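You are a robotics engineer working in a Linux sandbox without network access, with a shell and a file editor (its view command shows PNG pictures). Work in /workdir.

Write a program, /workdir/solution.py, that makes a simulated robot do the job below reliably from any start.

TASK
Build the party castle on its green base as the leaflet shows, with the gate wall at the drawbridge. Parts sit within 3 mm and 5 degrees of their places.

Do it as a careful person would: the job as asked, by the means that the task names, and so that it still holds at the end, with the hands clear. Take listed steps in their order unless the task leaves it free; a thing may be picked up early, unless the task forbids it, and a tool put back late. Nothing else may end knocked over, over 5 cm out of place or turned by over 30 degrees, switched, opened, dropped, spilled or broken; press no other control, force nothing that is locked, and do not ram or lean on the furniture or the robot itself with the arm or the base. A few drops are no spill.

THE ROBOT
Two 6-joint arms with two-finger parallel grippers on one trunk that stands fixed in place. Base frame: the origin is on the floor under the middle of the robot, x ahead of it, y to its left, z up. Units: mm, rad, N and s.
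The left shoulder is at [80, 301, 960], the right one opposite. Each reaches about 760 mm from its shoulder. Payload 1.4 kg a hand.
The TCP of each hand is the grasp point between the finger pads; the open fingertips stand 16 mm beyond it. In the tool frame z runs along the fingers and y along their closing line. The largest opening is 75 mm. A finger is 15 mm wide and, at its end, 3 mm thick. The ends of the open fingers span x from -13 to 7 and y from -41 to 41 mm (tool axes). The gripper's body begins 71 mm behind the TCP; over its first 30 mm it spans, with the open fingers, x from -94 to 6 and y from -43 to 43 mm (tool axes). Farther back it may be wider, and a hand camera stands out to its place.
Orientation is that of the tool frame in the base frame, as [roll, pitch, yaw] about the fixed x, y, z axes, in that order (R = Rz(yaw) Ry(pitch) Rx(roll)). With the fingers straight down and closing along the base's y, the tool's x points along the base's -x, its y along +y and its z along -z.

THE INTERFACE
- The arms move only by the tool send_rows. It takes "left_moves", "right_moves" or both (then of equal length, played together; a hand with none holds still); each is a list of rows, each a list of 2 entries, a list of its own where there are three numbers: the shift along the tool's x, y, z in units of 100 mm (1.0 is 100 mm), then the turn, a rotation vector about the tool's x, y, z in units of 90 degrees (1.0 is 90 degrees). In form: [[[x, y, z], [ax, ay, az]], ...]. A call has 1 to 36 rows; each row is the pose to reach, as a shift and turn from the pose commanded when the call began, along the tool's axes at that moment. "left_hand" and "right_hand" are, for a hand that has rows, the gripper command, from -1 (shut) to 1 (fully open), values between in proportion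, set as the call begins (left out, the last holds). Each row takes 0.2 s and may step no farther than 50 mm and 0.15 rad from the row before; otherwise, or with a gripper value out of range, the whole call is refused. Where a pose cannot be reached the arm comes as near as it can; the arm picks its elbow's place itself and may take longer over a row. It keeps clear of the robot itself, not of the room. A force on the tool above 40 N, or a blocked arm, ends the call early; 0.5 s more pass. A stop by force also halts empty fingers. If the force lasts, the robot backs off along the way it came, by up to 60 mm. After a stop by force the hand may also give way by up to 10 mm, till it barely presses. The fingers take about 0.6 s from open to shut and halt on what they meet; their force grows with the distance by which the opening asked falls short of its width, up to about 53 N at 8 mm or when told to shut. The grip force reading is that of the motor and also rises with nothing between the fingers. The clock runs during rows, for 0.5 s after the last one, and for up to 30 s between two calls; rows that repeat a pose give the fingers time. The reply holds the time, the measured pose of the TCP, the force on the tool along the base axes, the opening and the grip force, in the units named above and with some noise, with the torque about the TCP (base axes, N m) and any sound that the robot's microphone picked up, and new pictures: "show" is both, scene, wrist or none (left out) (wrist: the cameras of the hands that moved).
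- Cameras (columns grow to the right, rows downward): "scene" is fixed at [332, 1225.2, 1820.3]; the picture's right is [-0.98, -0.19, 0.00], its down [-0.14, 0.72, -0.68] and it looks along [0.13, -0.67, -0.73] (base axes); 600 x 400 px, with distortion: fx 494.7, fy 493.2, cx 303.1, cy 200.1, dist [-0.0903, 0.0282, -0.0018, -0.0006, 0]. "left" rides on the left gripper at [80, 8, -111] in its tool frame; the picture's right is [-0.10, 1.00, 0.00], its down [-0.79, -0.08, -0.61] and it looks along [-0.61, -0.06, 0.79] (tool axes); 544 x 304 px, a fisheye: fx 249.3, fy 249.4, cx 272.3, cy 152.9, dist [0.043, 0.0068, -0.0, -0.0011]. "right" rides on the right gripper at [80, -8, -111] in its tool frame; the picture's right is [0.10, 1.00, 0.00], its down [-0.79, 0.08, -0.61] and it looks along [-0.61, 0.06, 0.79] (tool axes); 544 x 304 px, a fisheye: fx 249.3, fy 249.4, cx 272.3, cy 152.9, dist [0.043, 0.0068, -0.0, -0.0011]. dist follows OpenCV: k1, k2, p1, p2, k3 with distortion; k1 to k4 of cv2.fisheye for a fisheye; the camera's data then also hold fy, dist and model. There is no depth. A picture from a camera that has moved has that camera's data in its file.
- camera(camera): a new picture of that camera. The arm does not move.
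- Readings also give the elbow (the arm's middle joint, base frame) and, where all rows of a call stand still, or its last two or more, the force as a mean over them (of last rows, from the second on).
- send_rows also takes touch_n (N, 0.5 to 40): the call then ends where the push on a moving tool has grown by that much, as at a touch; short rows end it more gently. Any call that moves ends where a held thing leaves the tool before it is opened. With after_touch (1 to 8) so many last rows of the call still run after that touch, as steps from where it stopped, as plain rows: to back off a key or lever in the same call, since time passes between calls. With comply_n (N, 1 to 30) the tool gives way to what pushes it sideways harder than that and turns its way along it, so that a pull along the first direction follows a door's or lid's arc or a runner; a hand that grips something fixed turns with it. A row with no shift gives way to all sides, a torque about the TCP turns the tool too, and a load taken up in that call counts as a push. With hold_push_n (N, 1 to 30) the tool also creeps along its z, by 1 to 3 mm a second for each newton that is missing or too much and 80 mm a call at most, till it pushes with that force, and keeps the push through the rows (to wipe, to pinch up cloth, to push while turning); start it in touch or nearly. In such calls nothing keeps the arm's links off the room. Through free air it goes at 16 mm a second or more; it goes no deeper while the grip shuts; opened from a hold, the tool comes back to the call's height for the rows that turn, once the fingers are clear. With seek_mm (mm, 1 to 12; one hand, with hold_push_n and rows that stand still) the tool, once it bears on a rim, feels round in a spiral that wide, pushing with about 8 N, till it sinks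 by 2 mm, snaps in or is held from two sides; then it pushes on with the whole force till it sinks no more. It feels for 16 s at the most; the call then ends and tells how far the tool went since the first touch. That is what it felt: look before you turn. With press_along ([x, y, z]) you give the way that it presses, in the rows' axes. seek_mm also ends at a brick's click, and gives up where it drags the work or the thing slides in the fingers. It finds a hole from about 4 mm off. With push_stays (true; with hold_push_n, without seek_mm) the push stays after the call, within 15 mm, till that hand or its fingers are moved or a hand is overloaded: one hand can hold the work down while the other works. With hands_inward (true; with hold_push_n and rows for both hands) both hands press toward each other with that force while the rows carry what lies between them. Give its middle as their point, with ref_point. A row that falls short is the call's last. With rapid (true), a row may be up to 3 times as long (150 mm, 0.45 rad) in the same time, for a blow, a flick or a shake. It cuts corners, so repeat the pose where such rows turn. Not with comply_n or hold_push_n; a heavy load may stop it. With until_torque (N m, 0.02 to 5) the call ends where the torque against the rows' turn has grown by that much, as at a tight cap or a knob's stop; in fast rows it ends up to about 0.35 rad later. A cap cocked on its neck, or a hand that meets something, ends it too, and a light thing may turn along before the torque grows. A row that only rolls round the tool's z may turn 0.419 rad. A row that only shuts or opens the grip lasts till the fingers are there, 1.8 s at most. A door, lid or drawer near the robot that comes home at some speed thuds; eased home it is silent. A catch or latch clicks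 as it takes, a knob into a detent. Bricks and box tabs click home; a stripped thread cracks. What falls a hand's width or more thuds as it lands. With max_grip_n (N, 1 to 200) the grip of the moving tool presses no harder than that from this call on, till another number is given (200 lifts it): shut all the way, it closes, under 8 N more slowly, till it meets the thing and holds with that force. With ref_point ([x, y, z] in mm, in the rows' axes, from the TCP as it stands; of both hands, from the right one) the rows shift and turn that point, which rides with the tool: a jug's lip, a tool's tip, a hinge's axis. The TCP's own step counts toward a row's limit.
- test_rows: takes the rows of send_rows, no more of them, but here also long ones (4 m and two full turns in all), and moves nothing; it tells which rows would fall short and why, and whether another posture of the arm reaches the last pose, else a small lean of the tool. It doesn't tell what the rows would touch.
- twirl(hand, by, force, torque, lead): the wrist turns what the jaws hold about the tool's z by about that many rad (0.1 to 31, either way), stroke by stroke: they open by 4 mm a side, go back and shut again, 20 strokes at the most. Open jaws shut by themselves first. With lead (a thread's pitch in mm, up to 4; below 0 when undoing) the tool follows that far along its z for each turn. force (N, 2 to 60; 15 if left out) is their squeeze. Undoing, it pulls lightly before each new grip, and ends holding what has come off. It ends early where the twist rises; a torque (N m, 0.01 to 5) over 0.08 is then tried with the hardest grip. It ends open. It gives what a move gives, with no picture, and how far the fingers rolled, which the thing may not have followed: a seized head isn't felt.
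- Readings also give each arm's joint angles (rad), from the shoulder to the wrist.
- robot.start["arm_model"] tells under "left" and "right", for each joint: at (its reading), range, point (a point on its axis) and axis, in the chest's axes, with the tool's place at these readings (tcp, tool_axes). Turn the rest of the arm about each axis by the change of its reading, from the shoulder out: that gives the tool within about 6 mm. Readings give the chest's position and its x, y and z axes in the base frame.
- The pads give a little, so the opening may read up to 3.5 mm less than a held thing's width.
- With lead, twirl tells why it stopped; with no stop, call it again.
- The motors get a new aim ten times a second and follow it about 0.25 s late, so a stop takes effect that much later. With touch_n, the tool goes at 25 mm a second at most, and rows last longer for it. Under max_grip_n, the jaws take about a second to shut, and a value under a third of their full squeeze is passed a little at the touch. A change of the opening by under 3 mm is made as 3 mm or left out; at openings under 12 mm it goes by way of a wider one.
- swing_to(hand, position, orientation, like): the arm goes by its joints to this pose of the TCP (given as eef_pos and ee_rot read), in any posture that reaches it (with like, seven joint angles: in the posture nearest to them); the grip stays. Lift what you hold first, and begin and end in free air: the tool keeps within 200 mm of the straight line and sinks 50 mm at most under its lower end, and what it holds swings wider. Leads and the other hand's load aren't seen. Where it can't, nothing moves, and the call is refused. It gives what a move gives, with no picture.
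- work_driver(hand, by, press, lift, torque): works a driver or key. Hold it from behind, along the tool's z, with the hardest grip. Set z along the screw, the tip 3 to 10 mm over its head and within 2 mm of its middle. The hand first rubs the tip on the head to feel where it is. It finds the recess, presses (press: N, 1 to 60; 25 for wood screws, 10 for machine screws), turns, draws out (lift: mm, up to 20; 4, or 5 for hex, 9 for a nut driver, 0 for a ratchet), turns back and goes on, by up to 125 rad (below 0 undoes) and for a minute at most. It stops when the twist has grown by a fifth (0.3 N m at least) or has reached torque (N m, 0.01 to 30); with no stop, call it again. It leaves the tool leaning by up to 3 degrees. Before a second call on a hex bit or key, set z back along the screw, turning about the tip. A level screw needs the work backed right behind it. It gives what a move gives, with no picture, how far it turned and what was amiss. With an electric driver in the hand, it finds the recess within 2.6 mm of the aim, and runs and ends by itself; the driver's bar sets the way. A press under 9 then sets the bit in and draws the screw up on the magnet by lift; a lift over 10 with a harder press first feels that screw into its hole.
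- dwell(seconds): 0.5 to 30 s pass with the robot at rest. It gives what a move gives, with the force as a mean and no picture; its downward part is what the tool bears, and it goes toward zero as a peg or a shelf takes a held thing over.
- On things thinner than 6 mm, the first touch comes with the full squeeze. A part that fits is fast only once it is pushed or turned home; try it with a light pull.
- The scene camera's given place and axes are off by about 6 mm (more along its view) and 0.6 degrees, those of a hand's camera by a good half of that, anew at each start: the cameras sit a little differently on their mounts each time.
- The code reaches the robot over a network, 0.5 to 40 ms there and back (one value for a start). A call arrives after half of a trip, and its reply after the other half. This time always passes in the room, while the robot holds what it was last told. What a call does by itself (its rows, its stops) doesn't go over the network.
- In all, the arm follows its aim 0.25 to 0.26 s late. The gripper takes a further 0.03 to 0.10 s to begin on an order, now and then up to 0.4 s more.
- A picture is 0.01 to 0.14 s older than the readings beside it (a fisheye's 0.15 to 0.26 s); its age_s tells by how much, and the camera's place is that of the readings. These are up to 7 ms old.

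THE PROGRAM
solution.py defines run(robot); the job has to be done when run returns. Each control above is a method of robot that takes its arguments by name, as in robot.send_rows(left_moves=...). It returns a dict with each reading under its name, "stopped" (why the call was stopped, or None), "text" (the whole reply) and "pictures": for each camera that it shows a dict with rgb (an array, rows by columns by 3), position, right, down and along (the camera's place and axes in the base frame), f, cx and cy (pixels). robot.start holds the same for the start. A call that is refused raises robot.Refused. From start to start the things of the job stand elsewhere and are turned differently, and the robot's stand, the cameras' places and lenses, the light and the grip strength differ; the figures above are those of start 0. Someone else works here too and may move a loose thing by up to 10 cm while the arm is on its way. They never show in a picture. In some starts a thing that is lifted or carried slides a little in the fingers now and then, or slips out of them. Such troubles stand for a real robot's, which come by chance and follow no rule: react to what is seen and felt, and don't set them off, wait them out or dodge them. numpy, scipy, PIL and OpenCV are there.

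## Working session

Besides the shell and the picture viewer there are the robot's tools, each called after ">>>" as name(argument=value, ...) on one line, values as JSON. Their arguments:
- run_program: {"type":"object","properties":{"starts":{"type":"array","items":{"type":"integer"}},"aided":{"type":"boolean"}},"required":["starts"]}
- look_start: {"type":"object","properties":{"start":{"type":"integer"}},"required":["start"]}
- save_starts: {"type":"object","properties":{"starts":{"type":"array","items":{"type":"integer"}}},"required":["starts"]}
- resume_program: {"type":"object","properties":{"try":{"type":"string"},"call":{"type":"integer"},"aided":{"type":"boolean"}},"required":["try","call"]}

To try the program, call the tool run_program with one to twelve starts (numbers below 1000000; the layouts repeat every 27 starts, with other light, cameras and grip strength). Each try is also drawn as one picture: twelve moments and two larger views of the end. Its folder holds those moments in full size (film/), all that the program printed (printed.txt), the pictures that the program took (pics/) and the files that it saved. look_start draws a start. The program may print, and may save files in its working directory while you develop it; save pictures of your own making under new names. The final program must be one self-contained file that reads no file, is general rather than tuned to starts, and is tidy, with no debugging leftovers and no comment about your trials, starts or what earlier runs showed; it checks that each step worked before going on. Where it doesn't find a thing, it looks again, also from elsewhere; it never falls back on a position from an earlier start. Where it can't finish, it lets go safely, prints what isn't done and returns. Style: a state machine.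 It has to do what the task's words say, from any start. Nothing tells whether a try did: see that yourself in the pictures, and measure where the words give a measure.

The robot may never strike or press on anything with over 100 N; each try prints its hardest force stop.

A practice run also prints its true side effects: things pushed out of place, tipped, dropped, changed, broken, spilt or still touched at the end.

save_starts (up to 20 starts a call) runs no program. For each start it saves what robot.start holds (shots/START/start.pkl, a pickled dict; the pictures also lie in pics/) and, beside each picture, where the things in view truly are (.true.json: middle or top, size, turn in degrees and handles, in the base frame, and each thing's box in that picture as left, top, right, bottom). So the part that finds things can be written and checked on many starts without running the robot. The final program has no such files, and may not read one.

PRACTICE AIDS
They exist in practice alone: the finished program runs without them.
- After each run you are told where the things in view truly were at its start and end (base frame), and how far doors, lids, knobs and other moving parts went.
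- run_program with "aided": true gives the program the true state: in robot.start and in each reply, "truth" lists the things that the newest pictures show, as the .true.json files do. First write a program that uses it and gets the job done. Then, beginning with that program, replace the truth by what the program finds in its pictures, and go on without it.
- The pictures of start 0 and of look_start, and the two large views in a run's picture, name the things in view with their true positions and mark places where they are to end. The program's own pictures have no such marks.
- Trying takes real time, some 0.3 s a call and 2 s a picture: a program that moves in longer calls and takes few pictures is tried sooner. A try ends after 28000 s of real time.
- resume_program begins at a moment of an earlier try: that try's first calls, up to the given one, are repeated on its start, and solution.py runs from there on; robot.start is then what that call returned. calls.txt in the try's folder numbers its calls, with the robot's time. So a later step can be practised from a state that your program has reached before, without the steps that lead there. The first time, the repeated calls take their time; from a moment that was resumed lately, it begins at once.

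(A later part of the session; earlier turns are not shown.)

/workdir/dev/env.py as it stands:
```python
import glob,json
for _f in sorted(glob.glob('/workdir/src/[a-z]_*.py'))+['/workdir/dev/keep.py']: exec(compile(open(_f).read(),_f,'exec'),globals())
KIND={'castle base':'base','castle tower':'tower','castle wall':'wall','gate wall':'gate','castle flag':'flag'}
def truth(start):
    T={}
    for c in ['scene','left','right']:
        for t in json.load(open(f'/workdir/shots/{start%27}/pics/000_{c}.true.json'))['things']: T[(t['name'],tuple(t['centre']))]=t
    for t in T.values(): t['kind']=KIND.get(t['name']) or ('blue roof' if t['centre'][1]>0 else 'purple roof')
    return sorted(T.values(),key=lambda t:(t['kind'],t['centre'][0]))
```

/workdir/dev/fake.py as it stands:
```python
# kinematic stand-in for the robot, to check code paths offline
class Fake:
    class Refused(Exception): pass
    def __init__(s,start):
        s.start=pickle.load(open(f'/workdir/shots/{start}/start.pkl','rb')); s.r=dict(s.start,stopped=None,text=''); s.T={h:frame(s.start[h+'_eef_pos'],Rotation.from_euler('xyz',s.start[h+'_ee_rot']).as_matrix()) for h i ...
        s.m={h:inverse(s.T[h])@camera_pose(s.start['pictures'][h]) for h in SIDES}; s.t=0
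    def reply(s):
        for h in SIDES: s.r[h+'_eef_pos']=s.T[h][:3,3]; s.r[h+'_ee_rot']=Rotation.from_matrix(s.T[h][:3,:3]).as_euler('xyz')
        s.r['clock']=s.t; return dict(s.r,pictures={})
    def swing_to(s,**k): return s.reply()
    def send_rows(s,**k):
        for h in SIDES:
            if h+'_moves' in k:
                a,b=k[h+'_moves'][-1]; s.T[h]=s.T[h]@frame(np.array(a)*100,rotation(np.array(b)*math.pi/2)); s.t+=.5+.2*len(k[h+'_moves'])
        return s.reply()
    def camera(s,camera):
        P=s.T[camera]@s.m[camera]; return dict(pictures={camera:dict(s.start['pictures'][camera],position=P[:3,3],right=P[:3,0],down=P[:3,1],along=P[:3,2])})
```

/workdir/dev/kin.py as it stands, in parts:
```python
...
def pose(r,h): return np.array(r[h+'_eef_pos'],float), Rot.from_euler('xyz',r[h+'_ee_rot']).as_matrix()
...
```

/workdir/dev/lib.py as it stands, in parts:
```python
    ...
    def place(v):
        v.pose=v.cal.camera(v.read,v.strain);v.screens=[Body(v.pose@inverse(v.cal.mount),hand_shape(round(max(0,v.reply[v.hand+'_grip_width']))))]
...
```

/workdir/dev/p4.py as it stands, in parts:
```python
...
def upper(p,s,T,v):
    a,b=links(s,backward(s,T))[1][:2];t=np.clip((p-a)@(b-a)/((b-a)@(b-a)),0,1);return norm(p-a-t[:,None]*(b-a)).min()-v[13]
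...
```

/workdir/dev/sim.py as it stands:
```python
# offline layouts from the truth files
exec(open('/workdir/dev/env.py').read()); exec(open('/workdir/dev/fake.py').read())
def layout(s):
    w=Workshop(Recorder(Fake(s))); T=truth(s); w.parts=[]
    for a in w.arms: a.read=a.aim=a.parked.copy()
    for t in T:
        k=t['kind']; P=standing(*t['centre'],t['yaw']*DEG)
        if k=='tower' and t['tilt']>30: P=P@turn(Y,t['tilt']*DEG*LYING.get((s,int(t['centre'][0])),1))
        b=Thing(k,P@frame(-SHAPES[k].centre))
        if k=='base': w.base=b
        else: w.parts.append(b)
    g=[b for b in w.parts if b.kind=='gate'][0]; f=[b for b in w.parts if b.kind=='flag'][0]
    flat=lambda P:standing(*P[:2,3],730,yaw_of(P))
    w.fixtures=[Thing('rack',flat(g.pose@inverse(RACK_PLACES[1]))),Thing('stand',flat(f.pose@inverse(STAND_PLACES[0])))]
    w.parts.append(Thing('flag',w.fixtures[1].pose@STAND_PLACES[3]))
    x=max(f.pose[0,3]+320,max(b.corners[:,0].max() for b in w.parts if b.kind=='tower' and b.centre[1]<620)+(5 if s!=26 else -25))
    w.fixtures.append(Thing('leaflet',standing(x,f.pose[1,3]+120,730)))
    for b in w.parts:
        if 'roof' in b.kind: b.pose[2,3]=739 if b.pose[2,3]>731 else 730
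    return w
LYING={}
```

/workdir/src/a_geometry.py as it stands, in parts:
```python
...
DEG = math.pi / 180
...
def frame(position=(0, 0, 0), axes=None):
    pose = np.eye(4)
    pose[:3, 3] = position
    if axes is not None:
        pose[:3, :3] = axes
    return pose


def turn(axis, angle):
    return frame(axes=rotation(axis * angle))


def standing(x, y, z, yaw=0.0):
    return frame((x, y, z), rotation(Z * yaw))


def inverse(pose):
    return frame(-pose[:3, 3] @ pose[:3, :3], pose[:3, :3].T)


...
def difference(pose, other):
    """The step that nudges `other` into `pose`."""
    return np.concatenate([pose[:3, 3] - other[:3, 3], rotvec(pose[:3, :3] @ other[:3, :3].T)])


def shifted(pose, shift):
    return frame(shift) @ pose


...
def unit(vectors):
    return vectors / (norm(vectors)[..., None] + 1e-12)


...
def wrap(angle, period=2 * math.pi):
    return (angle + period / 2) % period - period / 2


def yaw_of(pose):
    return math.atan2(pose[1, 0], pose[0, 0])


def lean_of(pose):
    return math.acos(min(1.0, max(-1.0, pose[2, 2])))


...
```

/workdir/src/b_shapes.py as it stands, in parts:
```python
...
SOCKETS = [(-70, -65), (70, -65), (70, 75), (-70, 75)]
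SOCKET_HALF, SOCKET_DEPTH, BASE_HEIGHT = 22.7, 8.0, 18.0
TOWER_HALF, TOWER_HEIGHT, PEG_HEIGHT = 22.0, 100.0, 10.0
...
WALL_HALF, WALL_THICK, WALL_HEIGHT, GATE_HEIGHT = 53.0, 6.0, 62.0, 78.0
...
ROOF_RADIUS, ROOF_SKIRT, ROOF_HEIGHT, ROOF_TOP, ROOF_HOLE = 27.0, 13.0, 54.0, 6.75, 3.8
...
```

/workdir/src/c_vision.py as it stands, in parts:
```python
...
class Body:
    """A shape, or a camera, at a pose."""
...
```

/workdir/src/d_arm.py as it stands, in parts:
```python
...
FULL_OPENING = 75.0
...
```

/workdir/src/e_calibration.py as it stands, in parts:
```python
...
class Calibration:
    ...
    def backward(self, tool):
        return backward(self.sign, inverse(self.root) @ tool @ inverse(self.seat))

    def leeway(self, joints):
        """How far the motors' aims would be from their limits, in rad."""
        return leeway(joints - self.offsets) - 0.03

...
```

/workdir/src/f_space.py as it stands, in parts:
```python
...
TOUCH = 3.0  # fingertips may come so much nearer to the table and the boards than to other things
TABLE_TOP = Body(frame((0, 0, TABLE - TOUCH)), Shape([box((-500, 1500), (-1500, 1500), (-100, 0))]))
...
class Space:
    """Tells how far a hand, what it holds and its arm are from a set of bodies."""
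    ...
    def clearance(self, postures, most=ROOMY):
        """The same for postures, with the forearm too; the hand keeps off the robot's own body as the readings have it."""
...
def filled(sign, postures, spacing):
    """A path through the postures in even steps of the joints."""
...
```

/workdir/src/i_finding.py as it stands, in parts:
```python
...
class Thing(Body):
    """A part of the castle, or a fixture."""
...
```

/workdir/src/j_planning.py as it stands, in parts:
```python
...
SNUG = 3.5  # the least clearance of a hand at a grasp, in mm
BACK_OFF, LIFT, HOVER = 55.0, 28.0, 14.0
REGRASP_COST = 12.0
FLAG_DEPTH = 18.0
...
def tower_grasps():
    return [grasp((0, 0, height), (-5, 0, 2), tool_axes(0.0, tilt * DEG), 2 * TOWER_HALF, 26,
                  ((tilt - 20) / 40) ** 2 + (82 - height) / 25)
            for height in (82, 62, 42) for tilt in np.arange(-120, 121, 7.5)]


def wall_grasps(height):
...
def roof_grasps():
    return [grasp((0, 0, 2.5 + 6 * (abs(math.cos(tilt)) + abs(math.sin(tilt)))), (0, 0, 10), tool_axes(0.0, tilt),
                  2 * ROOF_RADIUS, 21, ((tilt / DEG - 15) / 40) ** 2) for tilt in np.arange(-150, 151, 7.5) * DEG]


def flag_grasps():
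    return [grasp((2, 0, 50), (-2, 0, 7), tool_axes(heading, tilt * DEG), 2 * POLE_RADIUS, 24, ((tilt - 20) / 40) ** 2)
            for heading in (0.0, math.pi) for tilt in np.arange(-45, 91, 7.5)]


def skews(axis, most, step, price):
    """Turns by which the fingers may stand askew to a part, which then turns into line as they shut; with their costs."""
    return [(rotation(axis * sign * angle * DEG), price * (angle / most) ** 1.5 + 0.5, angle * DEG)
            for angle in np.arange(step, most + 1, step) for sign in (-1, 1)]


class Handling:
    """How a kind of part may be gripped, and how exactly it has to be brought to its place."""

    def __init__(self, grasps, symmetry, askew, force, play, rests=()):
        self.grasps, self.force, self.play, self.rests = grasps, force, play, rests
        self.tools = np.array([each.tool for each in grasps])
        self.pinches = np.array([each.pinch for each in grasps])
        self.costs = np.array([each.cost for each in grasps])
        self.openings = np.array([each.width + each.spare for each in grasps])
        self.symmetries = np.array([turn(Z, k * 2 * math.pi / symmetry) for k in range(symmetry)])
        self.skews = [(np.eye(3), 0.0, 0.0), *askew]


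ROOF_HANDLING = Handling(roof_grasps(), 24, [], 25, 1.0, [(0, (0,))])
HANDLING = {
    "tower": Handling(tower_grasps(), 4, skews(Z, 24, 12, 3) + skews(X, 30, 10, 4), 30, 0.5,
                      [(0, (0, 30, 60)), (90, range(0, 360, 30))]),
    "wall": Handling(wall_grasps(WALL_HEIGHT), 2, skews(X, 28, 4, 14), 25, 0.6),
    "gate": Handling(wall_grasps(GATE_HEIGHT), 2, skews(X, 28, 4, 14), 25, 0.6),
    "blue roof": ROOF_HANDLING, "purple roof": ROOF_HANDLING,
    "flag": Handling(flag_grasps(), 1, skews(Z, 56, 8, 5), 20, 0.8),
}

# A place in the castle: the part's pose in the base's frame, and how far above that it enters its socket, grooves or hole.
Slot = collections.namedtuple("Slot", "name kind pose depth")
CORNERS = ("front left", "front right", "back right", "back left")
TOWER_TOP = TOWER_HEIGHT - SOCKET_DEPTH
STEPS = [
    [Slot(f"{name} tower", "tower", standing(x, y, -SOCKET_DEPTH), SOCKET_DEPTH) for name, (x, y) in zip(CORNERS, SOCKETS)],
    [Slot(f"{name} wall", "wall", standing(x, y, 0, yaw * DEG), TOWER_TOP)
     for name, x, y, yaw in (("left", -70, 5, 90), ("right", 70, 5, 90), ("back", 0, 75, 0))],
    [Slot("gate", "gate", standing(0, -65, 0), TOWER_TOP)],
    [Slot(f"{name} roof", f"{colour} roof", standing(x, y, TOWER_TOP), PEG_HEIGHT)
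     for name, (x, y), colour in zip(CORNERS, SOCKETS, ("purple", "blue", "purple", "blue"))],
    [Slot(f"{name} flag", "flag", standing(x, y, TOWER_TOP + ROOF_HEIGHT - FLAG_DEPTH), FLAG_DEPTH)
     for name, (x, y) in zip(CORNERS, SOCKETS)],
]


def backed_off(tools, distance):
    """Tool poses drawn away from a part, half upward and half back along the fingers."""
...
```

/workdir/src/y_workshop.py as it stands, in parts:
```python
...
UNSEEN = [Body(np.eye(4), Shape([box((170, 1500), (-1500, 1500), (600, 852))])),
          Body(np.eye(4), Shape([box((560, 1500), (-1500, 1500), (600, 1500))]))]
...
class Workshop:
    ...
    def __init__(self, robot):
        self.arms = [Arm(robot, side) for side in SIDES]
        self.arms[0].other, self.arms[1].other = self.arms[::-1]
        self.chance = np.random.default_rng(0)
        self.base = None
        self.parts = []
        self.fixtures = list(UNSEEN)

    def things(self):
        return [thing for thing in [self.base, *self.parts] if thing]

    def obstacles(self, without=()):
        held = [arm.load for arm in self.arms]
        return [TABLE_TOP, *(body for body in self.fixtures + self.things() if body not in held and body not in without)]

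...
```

```bash
cd /workdir && python3 - <<'E'
s=open('src/j_planning.py').read()
head=s[:s.index('class Handling:')]
head=head.replace("BACK_OFF, LIFT, HOVER = 55.0, 28.0, 14.0","BACK_OFF, LIFT, HOVER = 55.0, 34.0, 14.0")
rest='''class Handling:
    """How a kind of part may be gripped and put down, and how exactly it has to be brought to its place."""

    def __init__(self, grasps, symmetry, askew, force, play, rests=(), makeshifts=()):
        """`rests` are the leans and turns in which it may be set down. `makeshifts` are the ways to let it go
        before it is home, each as its lean, its turn, how far it still has to slide, and the cost of that."""
        self.grasps, self.force, self.play, self.rests = grasps, force, play, rests
        self.tools = np.array([each.tool for each in grasps])
        self.pinches = np.array([each.pinch for each in grasps])
        self.costs = np.array([each.cost for each in grasps])
        self.openings = np.array([each.width + each.spare for each in grasps])
        self.releases = np.minimum(self.openings, [each.width + 18 for each in grasps])
        self.symmetries = np.array([turn(Z, k * 2 * math.pi / symmetry) for k in range(symmetry)])
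        self.skews = [(np.eye(3), 0.0, 0.0), *askew]
        self.makeshifts = [(0, 0, 0, 0.0), *makeshifts]


WALL_MAKESHIFTS = [(0, 0, short, short / 5) for short in (8, 16, 24, 32)] + [
    (sign * lean, 0, short, 5 + 1.5 * lean) for lean, short in ((3, 40), (6, 62), (9, 72)) for sign in (-1, 1)]
FLAG_MAKESHIFTS = [(sign * lean, 0, 0, 1 + lean / 2) for lean in (3, 6) for sign in (-1, 1)] + [
    (0, sign * angle, 0, 18 + angle / 10) for angle in (20, 40, 60) for sign in (-1, 1)]
TOWER_SKEWS = skews(Z, 24, 12, 3) + skews(X, 30, 10, 4)
TOWER_SKEWS += [(first @ second, 4 + cost + more, max(angle, other)) for first, cost, angle in skews(Z, 24, 12, 3)
                for second, more, other in skews(X, 30, 15, 4)]
ROOF_HANDLING = Handling(roof_grasps(), 24, [], 25, 1.0, [(0, 0)])
HANDLING = {
    "tower": Handling(tower_grasps(), 4, TOWER_SKEWS, 30, 0.5,
                      [(0, yaw) for yaw in (0, 30, 60)] + [(90, yaw) for yaw in range(0, 360, 30)]),
    "wall": Handling(wall_grasps(WALL_HEIGHT), 2, skews(X, 28, 4, 14), 25, 0.6, makeshifts=WALL_MAKESHIFTS),
    "gate": Handling(wall_grasps(GATE_HEIGHT), 2, skews(X, 28, 4, 14), 25, 0.6, makeshifts=WALL_MAKESHIFTS),
    "blue roof": ROOF_HANDLING, "purple roof": ROOF_HANDLING,
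    "flag": Handling(flag_grasps(), 1, skews(Z, 56, 8, 5), 20, 0.6, makeshifts=FLAG_MAKESHIFTS),
}


class Slot:
    """A place in the castle: the part's pose in the base's frame, how far above that it enters its socket,
    grooves or hole, and the places whose parts hold it."""

    def __init__(self, name, kind, pose, depth, supports=()):
        self.name, self.kind, self.pose, self.depth, self.supports = name, kind, pose, depth, supports


CORNERS = ("front left", "front right", "back right", "back left")
TOWER_TOP = TOWER_HEIGHT - SOCKET_DEPTH
TOWERS = [Slot(f"{name} tower", "tower", standing(x, y, -SOCKET_DEPTH), SOCKET_DEPTH) for name, (x, y) in zip(CORNERS, SOCKETS)]
WALLS = [Slot(name, kind, standing(*np.add(SOCKETS[i - 1], SOCKETS[i]) / 2, 0, (i + 1) % 2 * math.pi / 2), TOWER_TOP,
              (TOWERS[i - 1], TOWERS[i]))
         for i, (name, kind) in enumerate([("left wall", "wall"), ("gate", "gate"), ("right wall", "wall"), ("back wall", "wall")])]
ROOFS = [Slot(f"{name} roof", f"{colour} roof", shifted(tower.pose, Z * TOWER_HEIGHT), PEG_HEIGHT, (tower,))
         for name, tower, colour in zip(CORNERS, TOWERS, ("purple", "blue", "purple", "blue"))]
FLAGS = [Slot(f"{name} flag", "flag", shifted(roof.pose, Z * (ROOF_HEIGHT - FLAG_DEPTH)), FLAG_DEPTH, (roof,))
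         for name, roof in zip(CORNERS, ROOFS)]
STEPS = [TOWERS, [WALLS[0], *WALLS[2:]], [WALLS[1]], ROOFS, FLAGS]

# A way to let go of a part: its pose then, the heights above that to come down through, and the cost.
Way = collections.namedtuple("Way", "pose rises cost")


def slot_ways(base, slot):
    for lean, twist, short, cost in HANDLING[slot.kind].makeshifts:
        mouth = base.pose @ slot.pose @ standing(0, 0, slot.depth, twist * DEG)
        top = slot.depth - short + HOVER
        yield Way(mouth @ turn(X, lean * DEG) @ frame(Z * (short - slot.depth)),
                  np.linspace(top, 0, math.ceil(top / 30), endpoint=False), cost)


def backed_off(tools, distance):
    """Tool poses drawn away from a part, half upward and half back along the fingers."""
    poses = np.array(tools)
    poses[..., :3, 3] += distance * unit(Z - poses[..., :3, 2])
    return poses


def ease(arm, bodies, tools, opening, rises, daring=0.0):
    """The cost of coming to each tool pose, of leaving it, and of rising from it by the given heights; inf if it can't.
    With `daring` (0 to 1), that share of the usual margins is given up."""
    costs, index = np.full(len(tools), np.inf), np.arange(len(tools))
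    moves = [lambda poses: poses, lambda poses: backed_off(poses, BACK_OFF), lambda poses: backed_off(poses, 20)]
    moves += [functools.partial(shifted, shift=Z * rise) for rise in rises]
    postures, slack = [], np.full(len(tools), 1.0)
    for move in moves:
        joints = np.full((len(tools), 6), np.nan)
        joints[index] = arm.calibration.backward(move(tools[index]))
        slack[index] = np.minimum(slack[index], arm.calibration.leeway(joints[index]))
        index = index[slack[index] > -0.03 * daring]
        postures.append(joints)
    space, room = Space(arm, bodies, opening), np.full(len(tools), 12.0)
    for joints in postures:
        if len(index):
            room[index] = np.minimum(room[index], space.clearance(joints[index], 12.0))
            index = index[room[index] >= SNUG * (1 - daring)]
    costs[index] = 4 * ((12 - room[index]) / 8.5) ** 2 + 3 * np.maximum(0, 1 - slack[index] / 0.3) ** 2
    return costs


class Options:
    """For each arm and each grasp of a part, the cheapest way found to have the hand there."""

    def __init__(self, handling):
        self.handling = handling
        self.costs = np.full((2, len(handling.grasps)), np.inf)
        self.details = {}

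    def offer(self, arms, bodies, pose, tools, openings, rises, cost, skew=0.0):
        """Tries tool poses, given in the part's frame, and keeps those that are cheaper than what is known."""
        poses = pose @ self.handling.symmetries
        for (side, arm), opening in itertools.product(enumerate(arms), np.unique(openings)):
            grasps = np.flatnonzero((openings == opening) & (self.costs[side] > cost))
            if len(grasps):
                tried = (poses[:, None] @ tools[grasps]).reshape(-1, 4, 4)
                costs = cost + ease(arm, bodies, tried, opening, rises).reshape(len(poses), -1)
                for index, best, least in zip(grasps, costs.argmin(0), costs.min(0)):
                    if least < self.costs[side, index]:
                        self.costs[side, index] = least
                        self.details[side, index] = Take(arm, self.handling.grasps[index], poses[best], tools[index],
                                                         opening, max(rises), skew)


# How a part is taken: `pose` is the one of its equivalent poses that `tool` is given in.
Take = collections.namedtuple("Take", "arm grasp pose tool opening lift skew")


def pick_options(arms, bodies, part, lift):
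    """The ways to take a part where it is."""
    handling = HANDLING[part.kind]
    options = Options(handling)
    for twist, cost, angle in handling.skews:
        tools = handling.tools.copy()
        tools[:, :3, :3] = twist @ tools[:, :3, :3]
        tools[:, :3, 3] = handling.pinches + (tools[:, :3, 3] - handling.pinches) @ twist.T
        openings = np.minimum(handling.openings + 6 * round(9 * math.sin(angle)), FULL_OPENING)
        options.offer(arms, bodies + [part], part.pose, tools, openings, [lift], cost, angle)
    return options


def put_options(arms, bodies, kind, ways):
    """The ways to let go of a part; where it then rests freely, they are also ways to take it up again."""
    handling = HANDLING[kind]
    options = Options(handling)
    for way in ways:
        options.offer(arms, bodies, way.pose, handling.tools, handling.releases, way.rises, way.cost)
    return options


def cheapest(first, second):
    """The cost of the best grasp that suits both, and how it is taken."""
    total = first.costs + second.costs + 2 * first.handling.costs
    return total.min(), first.details.get(np.unravel_index(total.argmin(), total.shape))


def best_way(arm, bodies, ways):
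    """The best way to let go of what an arm holds, with the one of the equivalent poses that suits it; or None."""
    handling, ways = HANDLING[arm.load.kind], list(ways)
    poses = np.array([way.pose for way in ways])[:, None] @ handling.symmetries
    costs = np.array([way.cost + ease(arm, bodies, own @ inverse(arm.hold), arm.release, way.rises, daring=1.0)
                      for way, own in zip(ways, poses)])
    way, symmetry = np.unravel_index(costs.argmin(), costs.shape)
    return ways[way]._replace(pose=poses[way, symmetry]) if np.isfinite(costs.min()) else None


def ranked_jobs(now, later):
    """Pairs of a slot and a part, best first, from their costs at present and once the other slots are filled."""
    slots, parts = (list(dict.fromkeys(pair[k] for pair in now)) for k in (0, 1))

    def total(pair):
        others = [slot for slot in slots if slot is not pair[0]]
        spare = [part for part in parts if part is not pair[1]] + [None] * (len(slots) - len(parts))
        return 1.05 * now[pair] + min(sum(later.get(other, 1000) for other in zip(others, order))
                                      for order in itertools.permutations(spare))

    return sorted(now, key=total)
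'''
open('src/j_planning.py','w').write(head+rest)
s=open('src/y_workshop.py').read()
s=s.replace("""        return [TABLE_TOP, *(body for body in self.fixtures + self.things() if body not in held and body not in without)]""",
"""        lowered = [Body(shifted(fixture.pose, -Z * TOUCH), fixture.shape) for fixture in self.fixtures]
        return [TABLE_TOP, *self.fences, *lowered, *(thing for thing in self.things() if thing not in held and thing not in without)]""")
s=s.replace("self.fixtures = list(UNSEEN)","self.fixtures = []\n        self.fences = UNSEEN")
open('src/y_workshop.py','w').write(s)
s=open('dev/sim.py').read()
s=s.replace("w.parts=[]","w.parts=[]; w.fences=[]")
open('dev/sim.py','w').write(s)
E
cat > dev/t28.py <<'E'
exec(open('/workdir/dev/sim.py').read())
for s in eval(sys.argv[1]):
    w=layout(s); t=time.time(); out=[]; loose=list(w.parts)
    for step in STEPS:
        slots=list(step)
        while slots:
            B=w.obstacles(); kinds={x.kind for x in slots}
            P={p:pick_options(w.arms,w.obstacles([p]),p,LIFT) for p in loose if p.kind in kinds}
            D={sl:put_options(w.arms,B,sl.kind,slot_ways(w.base,sl)) for sl in slots}
            W={sl:put_options(w.arms,B+[Thing(o.kind,w.base.pose@o.pose) for o in slots if o is not sl],sl.kind,slot_ways(w.base,sl)) for sl in slots}
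            cost=lambda a,b:min(cheapest(a,b)[0],30+min(a.costs.min(),40)+min(b.costs.min(),40))
            pairs=[(sl,p) for sl in slots for p in P if p.kind==sl.kind]
            sl,p=ranked_jobs({k:cost(P[k[1]],D[k[0]]) for k in pairs},{k:cost(P[k[1]],W[k[0]]) for k in pairs})[0]
            c,take=cheapest(P[p],D[sl])
            tag=sl.kind[0].upper() if sl.kind!='gate' else 'G'
            f=lambda O:''.join('LR'[i] for i in range(2) if np.isfinite(O.costs[i].min())) or '-'
            if np.isfinite(c):
                k=[k for k,v in P[p].details.items() if v is take][0]; e=difference(inverse(w.base.pose@sl.pose)@D[sl].details[k].pose,np.eye(4)); Q=D[sl].details[k].pose
                tw=wrap(yaw_of(Q)-yaw_of(w.base.pose@sl.pose))/DEG if sl.kind=='flag' else 0
                out.append(f"{tag}{take.arm.side[0].upper()}{c:.0f}"+(f"s{take.skew/DEG:.0f}" if take.skew else '')+(f"d{e[2]:.0f}" if e[2]>1 else '')+(f"l{lean_of(Q)/DEG:.0f}" if lean_of(Q)>.01 else '')+(f"t{tw:.0f}" if abs(tw)>1 else ''))
            else: out.append(f'{tag}[{f(P[p])}>{f(D[sl])}]')
            loose.remove(p); slots.remove(sl); p.pose=w.base.pose@sl.pose
    print(s,' '.join(o for o in out if len(o)>3),'%.0fs'%(time.time()-t),flush=True)
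E
(python3 dev/t28.py 'range(0,27,2)' > /tmp/a.txt 2>&1 &  python3 dev/t28.py 'range(1,27,2)' > /tmp/b.txt 2>&1; wait; cat /tmp/a.txt /tmp/b.txt | sort -n)
```

```text
0 T[L>L] WL12d32 FR7s16 FL22s16t20 28s
1 WL4s4 WR10d32 WR10s12d8 FL6l6 FR7s16 FL25s24t-40 29s
2 FL2s24 40s
3 WR6d16 39s
4 WL4d8 WR15d40l3 FR7s16 FL8s16l6 34s
5 WR1s4 WR10d32 WL12d40l3 FR7s16 FL8s16l6 35s
6 T[L>LR] T[->LR] WR1s4 WL17s24 FR4s32 FL4s32 FL4s40 30s
7 WR4s4 WL5d16 FR5s24 FL5s16 FL5l6 32s
8 T[L>LR] 41s
9 FL2s16 FL5l3 FL24s8t-40 FL24s16t40 38s
10 WL4d8 WR6d8 FL10l6 FL22s8t-20 37s
11 FL7s24l3 FL2s16 FL22s16t20 39s
12 TL8s10 FL4s24 FL5l6 42s
13 FL1s8 FR3s32 FL3s32 41s
14 T[->LR] WL4d8 FR3s16 FL2s24 FL4s16 FR5s24 31s
15 TL6s20 39s
16 FL4s24 FL4s8 43s
17 TL5s12 T[L>L] WL13d40l3 WR13s20d8 FL11s8l6 FL4s40 FL23s16t20 29s
18 WL6s4d16 WR8s16 WR16s4d32 FL3s24 27s
19 WR5d8 FL6s16l3 FL1s16 FL7s16l6 32s
20 TL9s20 B[->LR] 39s
21 TL19s30 WL5d16 FR2s8 FL5l6 37s
22 WR4s4 WL15s4d40l3 FR7s16 FL22s16t20 31s
23  38s
24 WR5d16 32s
25 T[->LR] WR4s8 WL6s4d8 WR9d32 FR3s24 FL5l3 FL25s24t40 26s
26 FL1s8 14s
```

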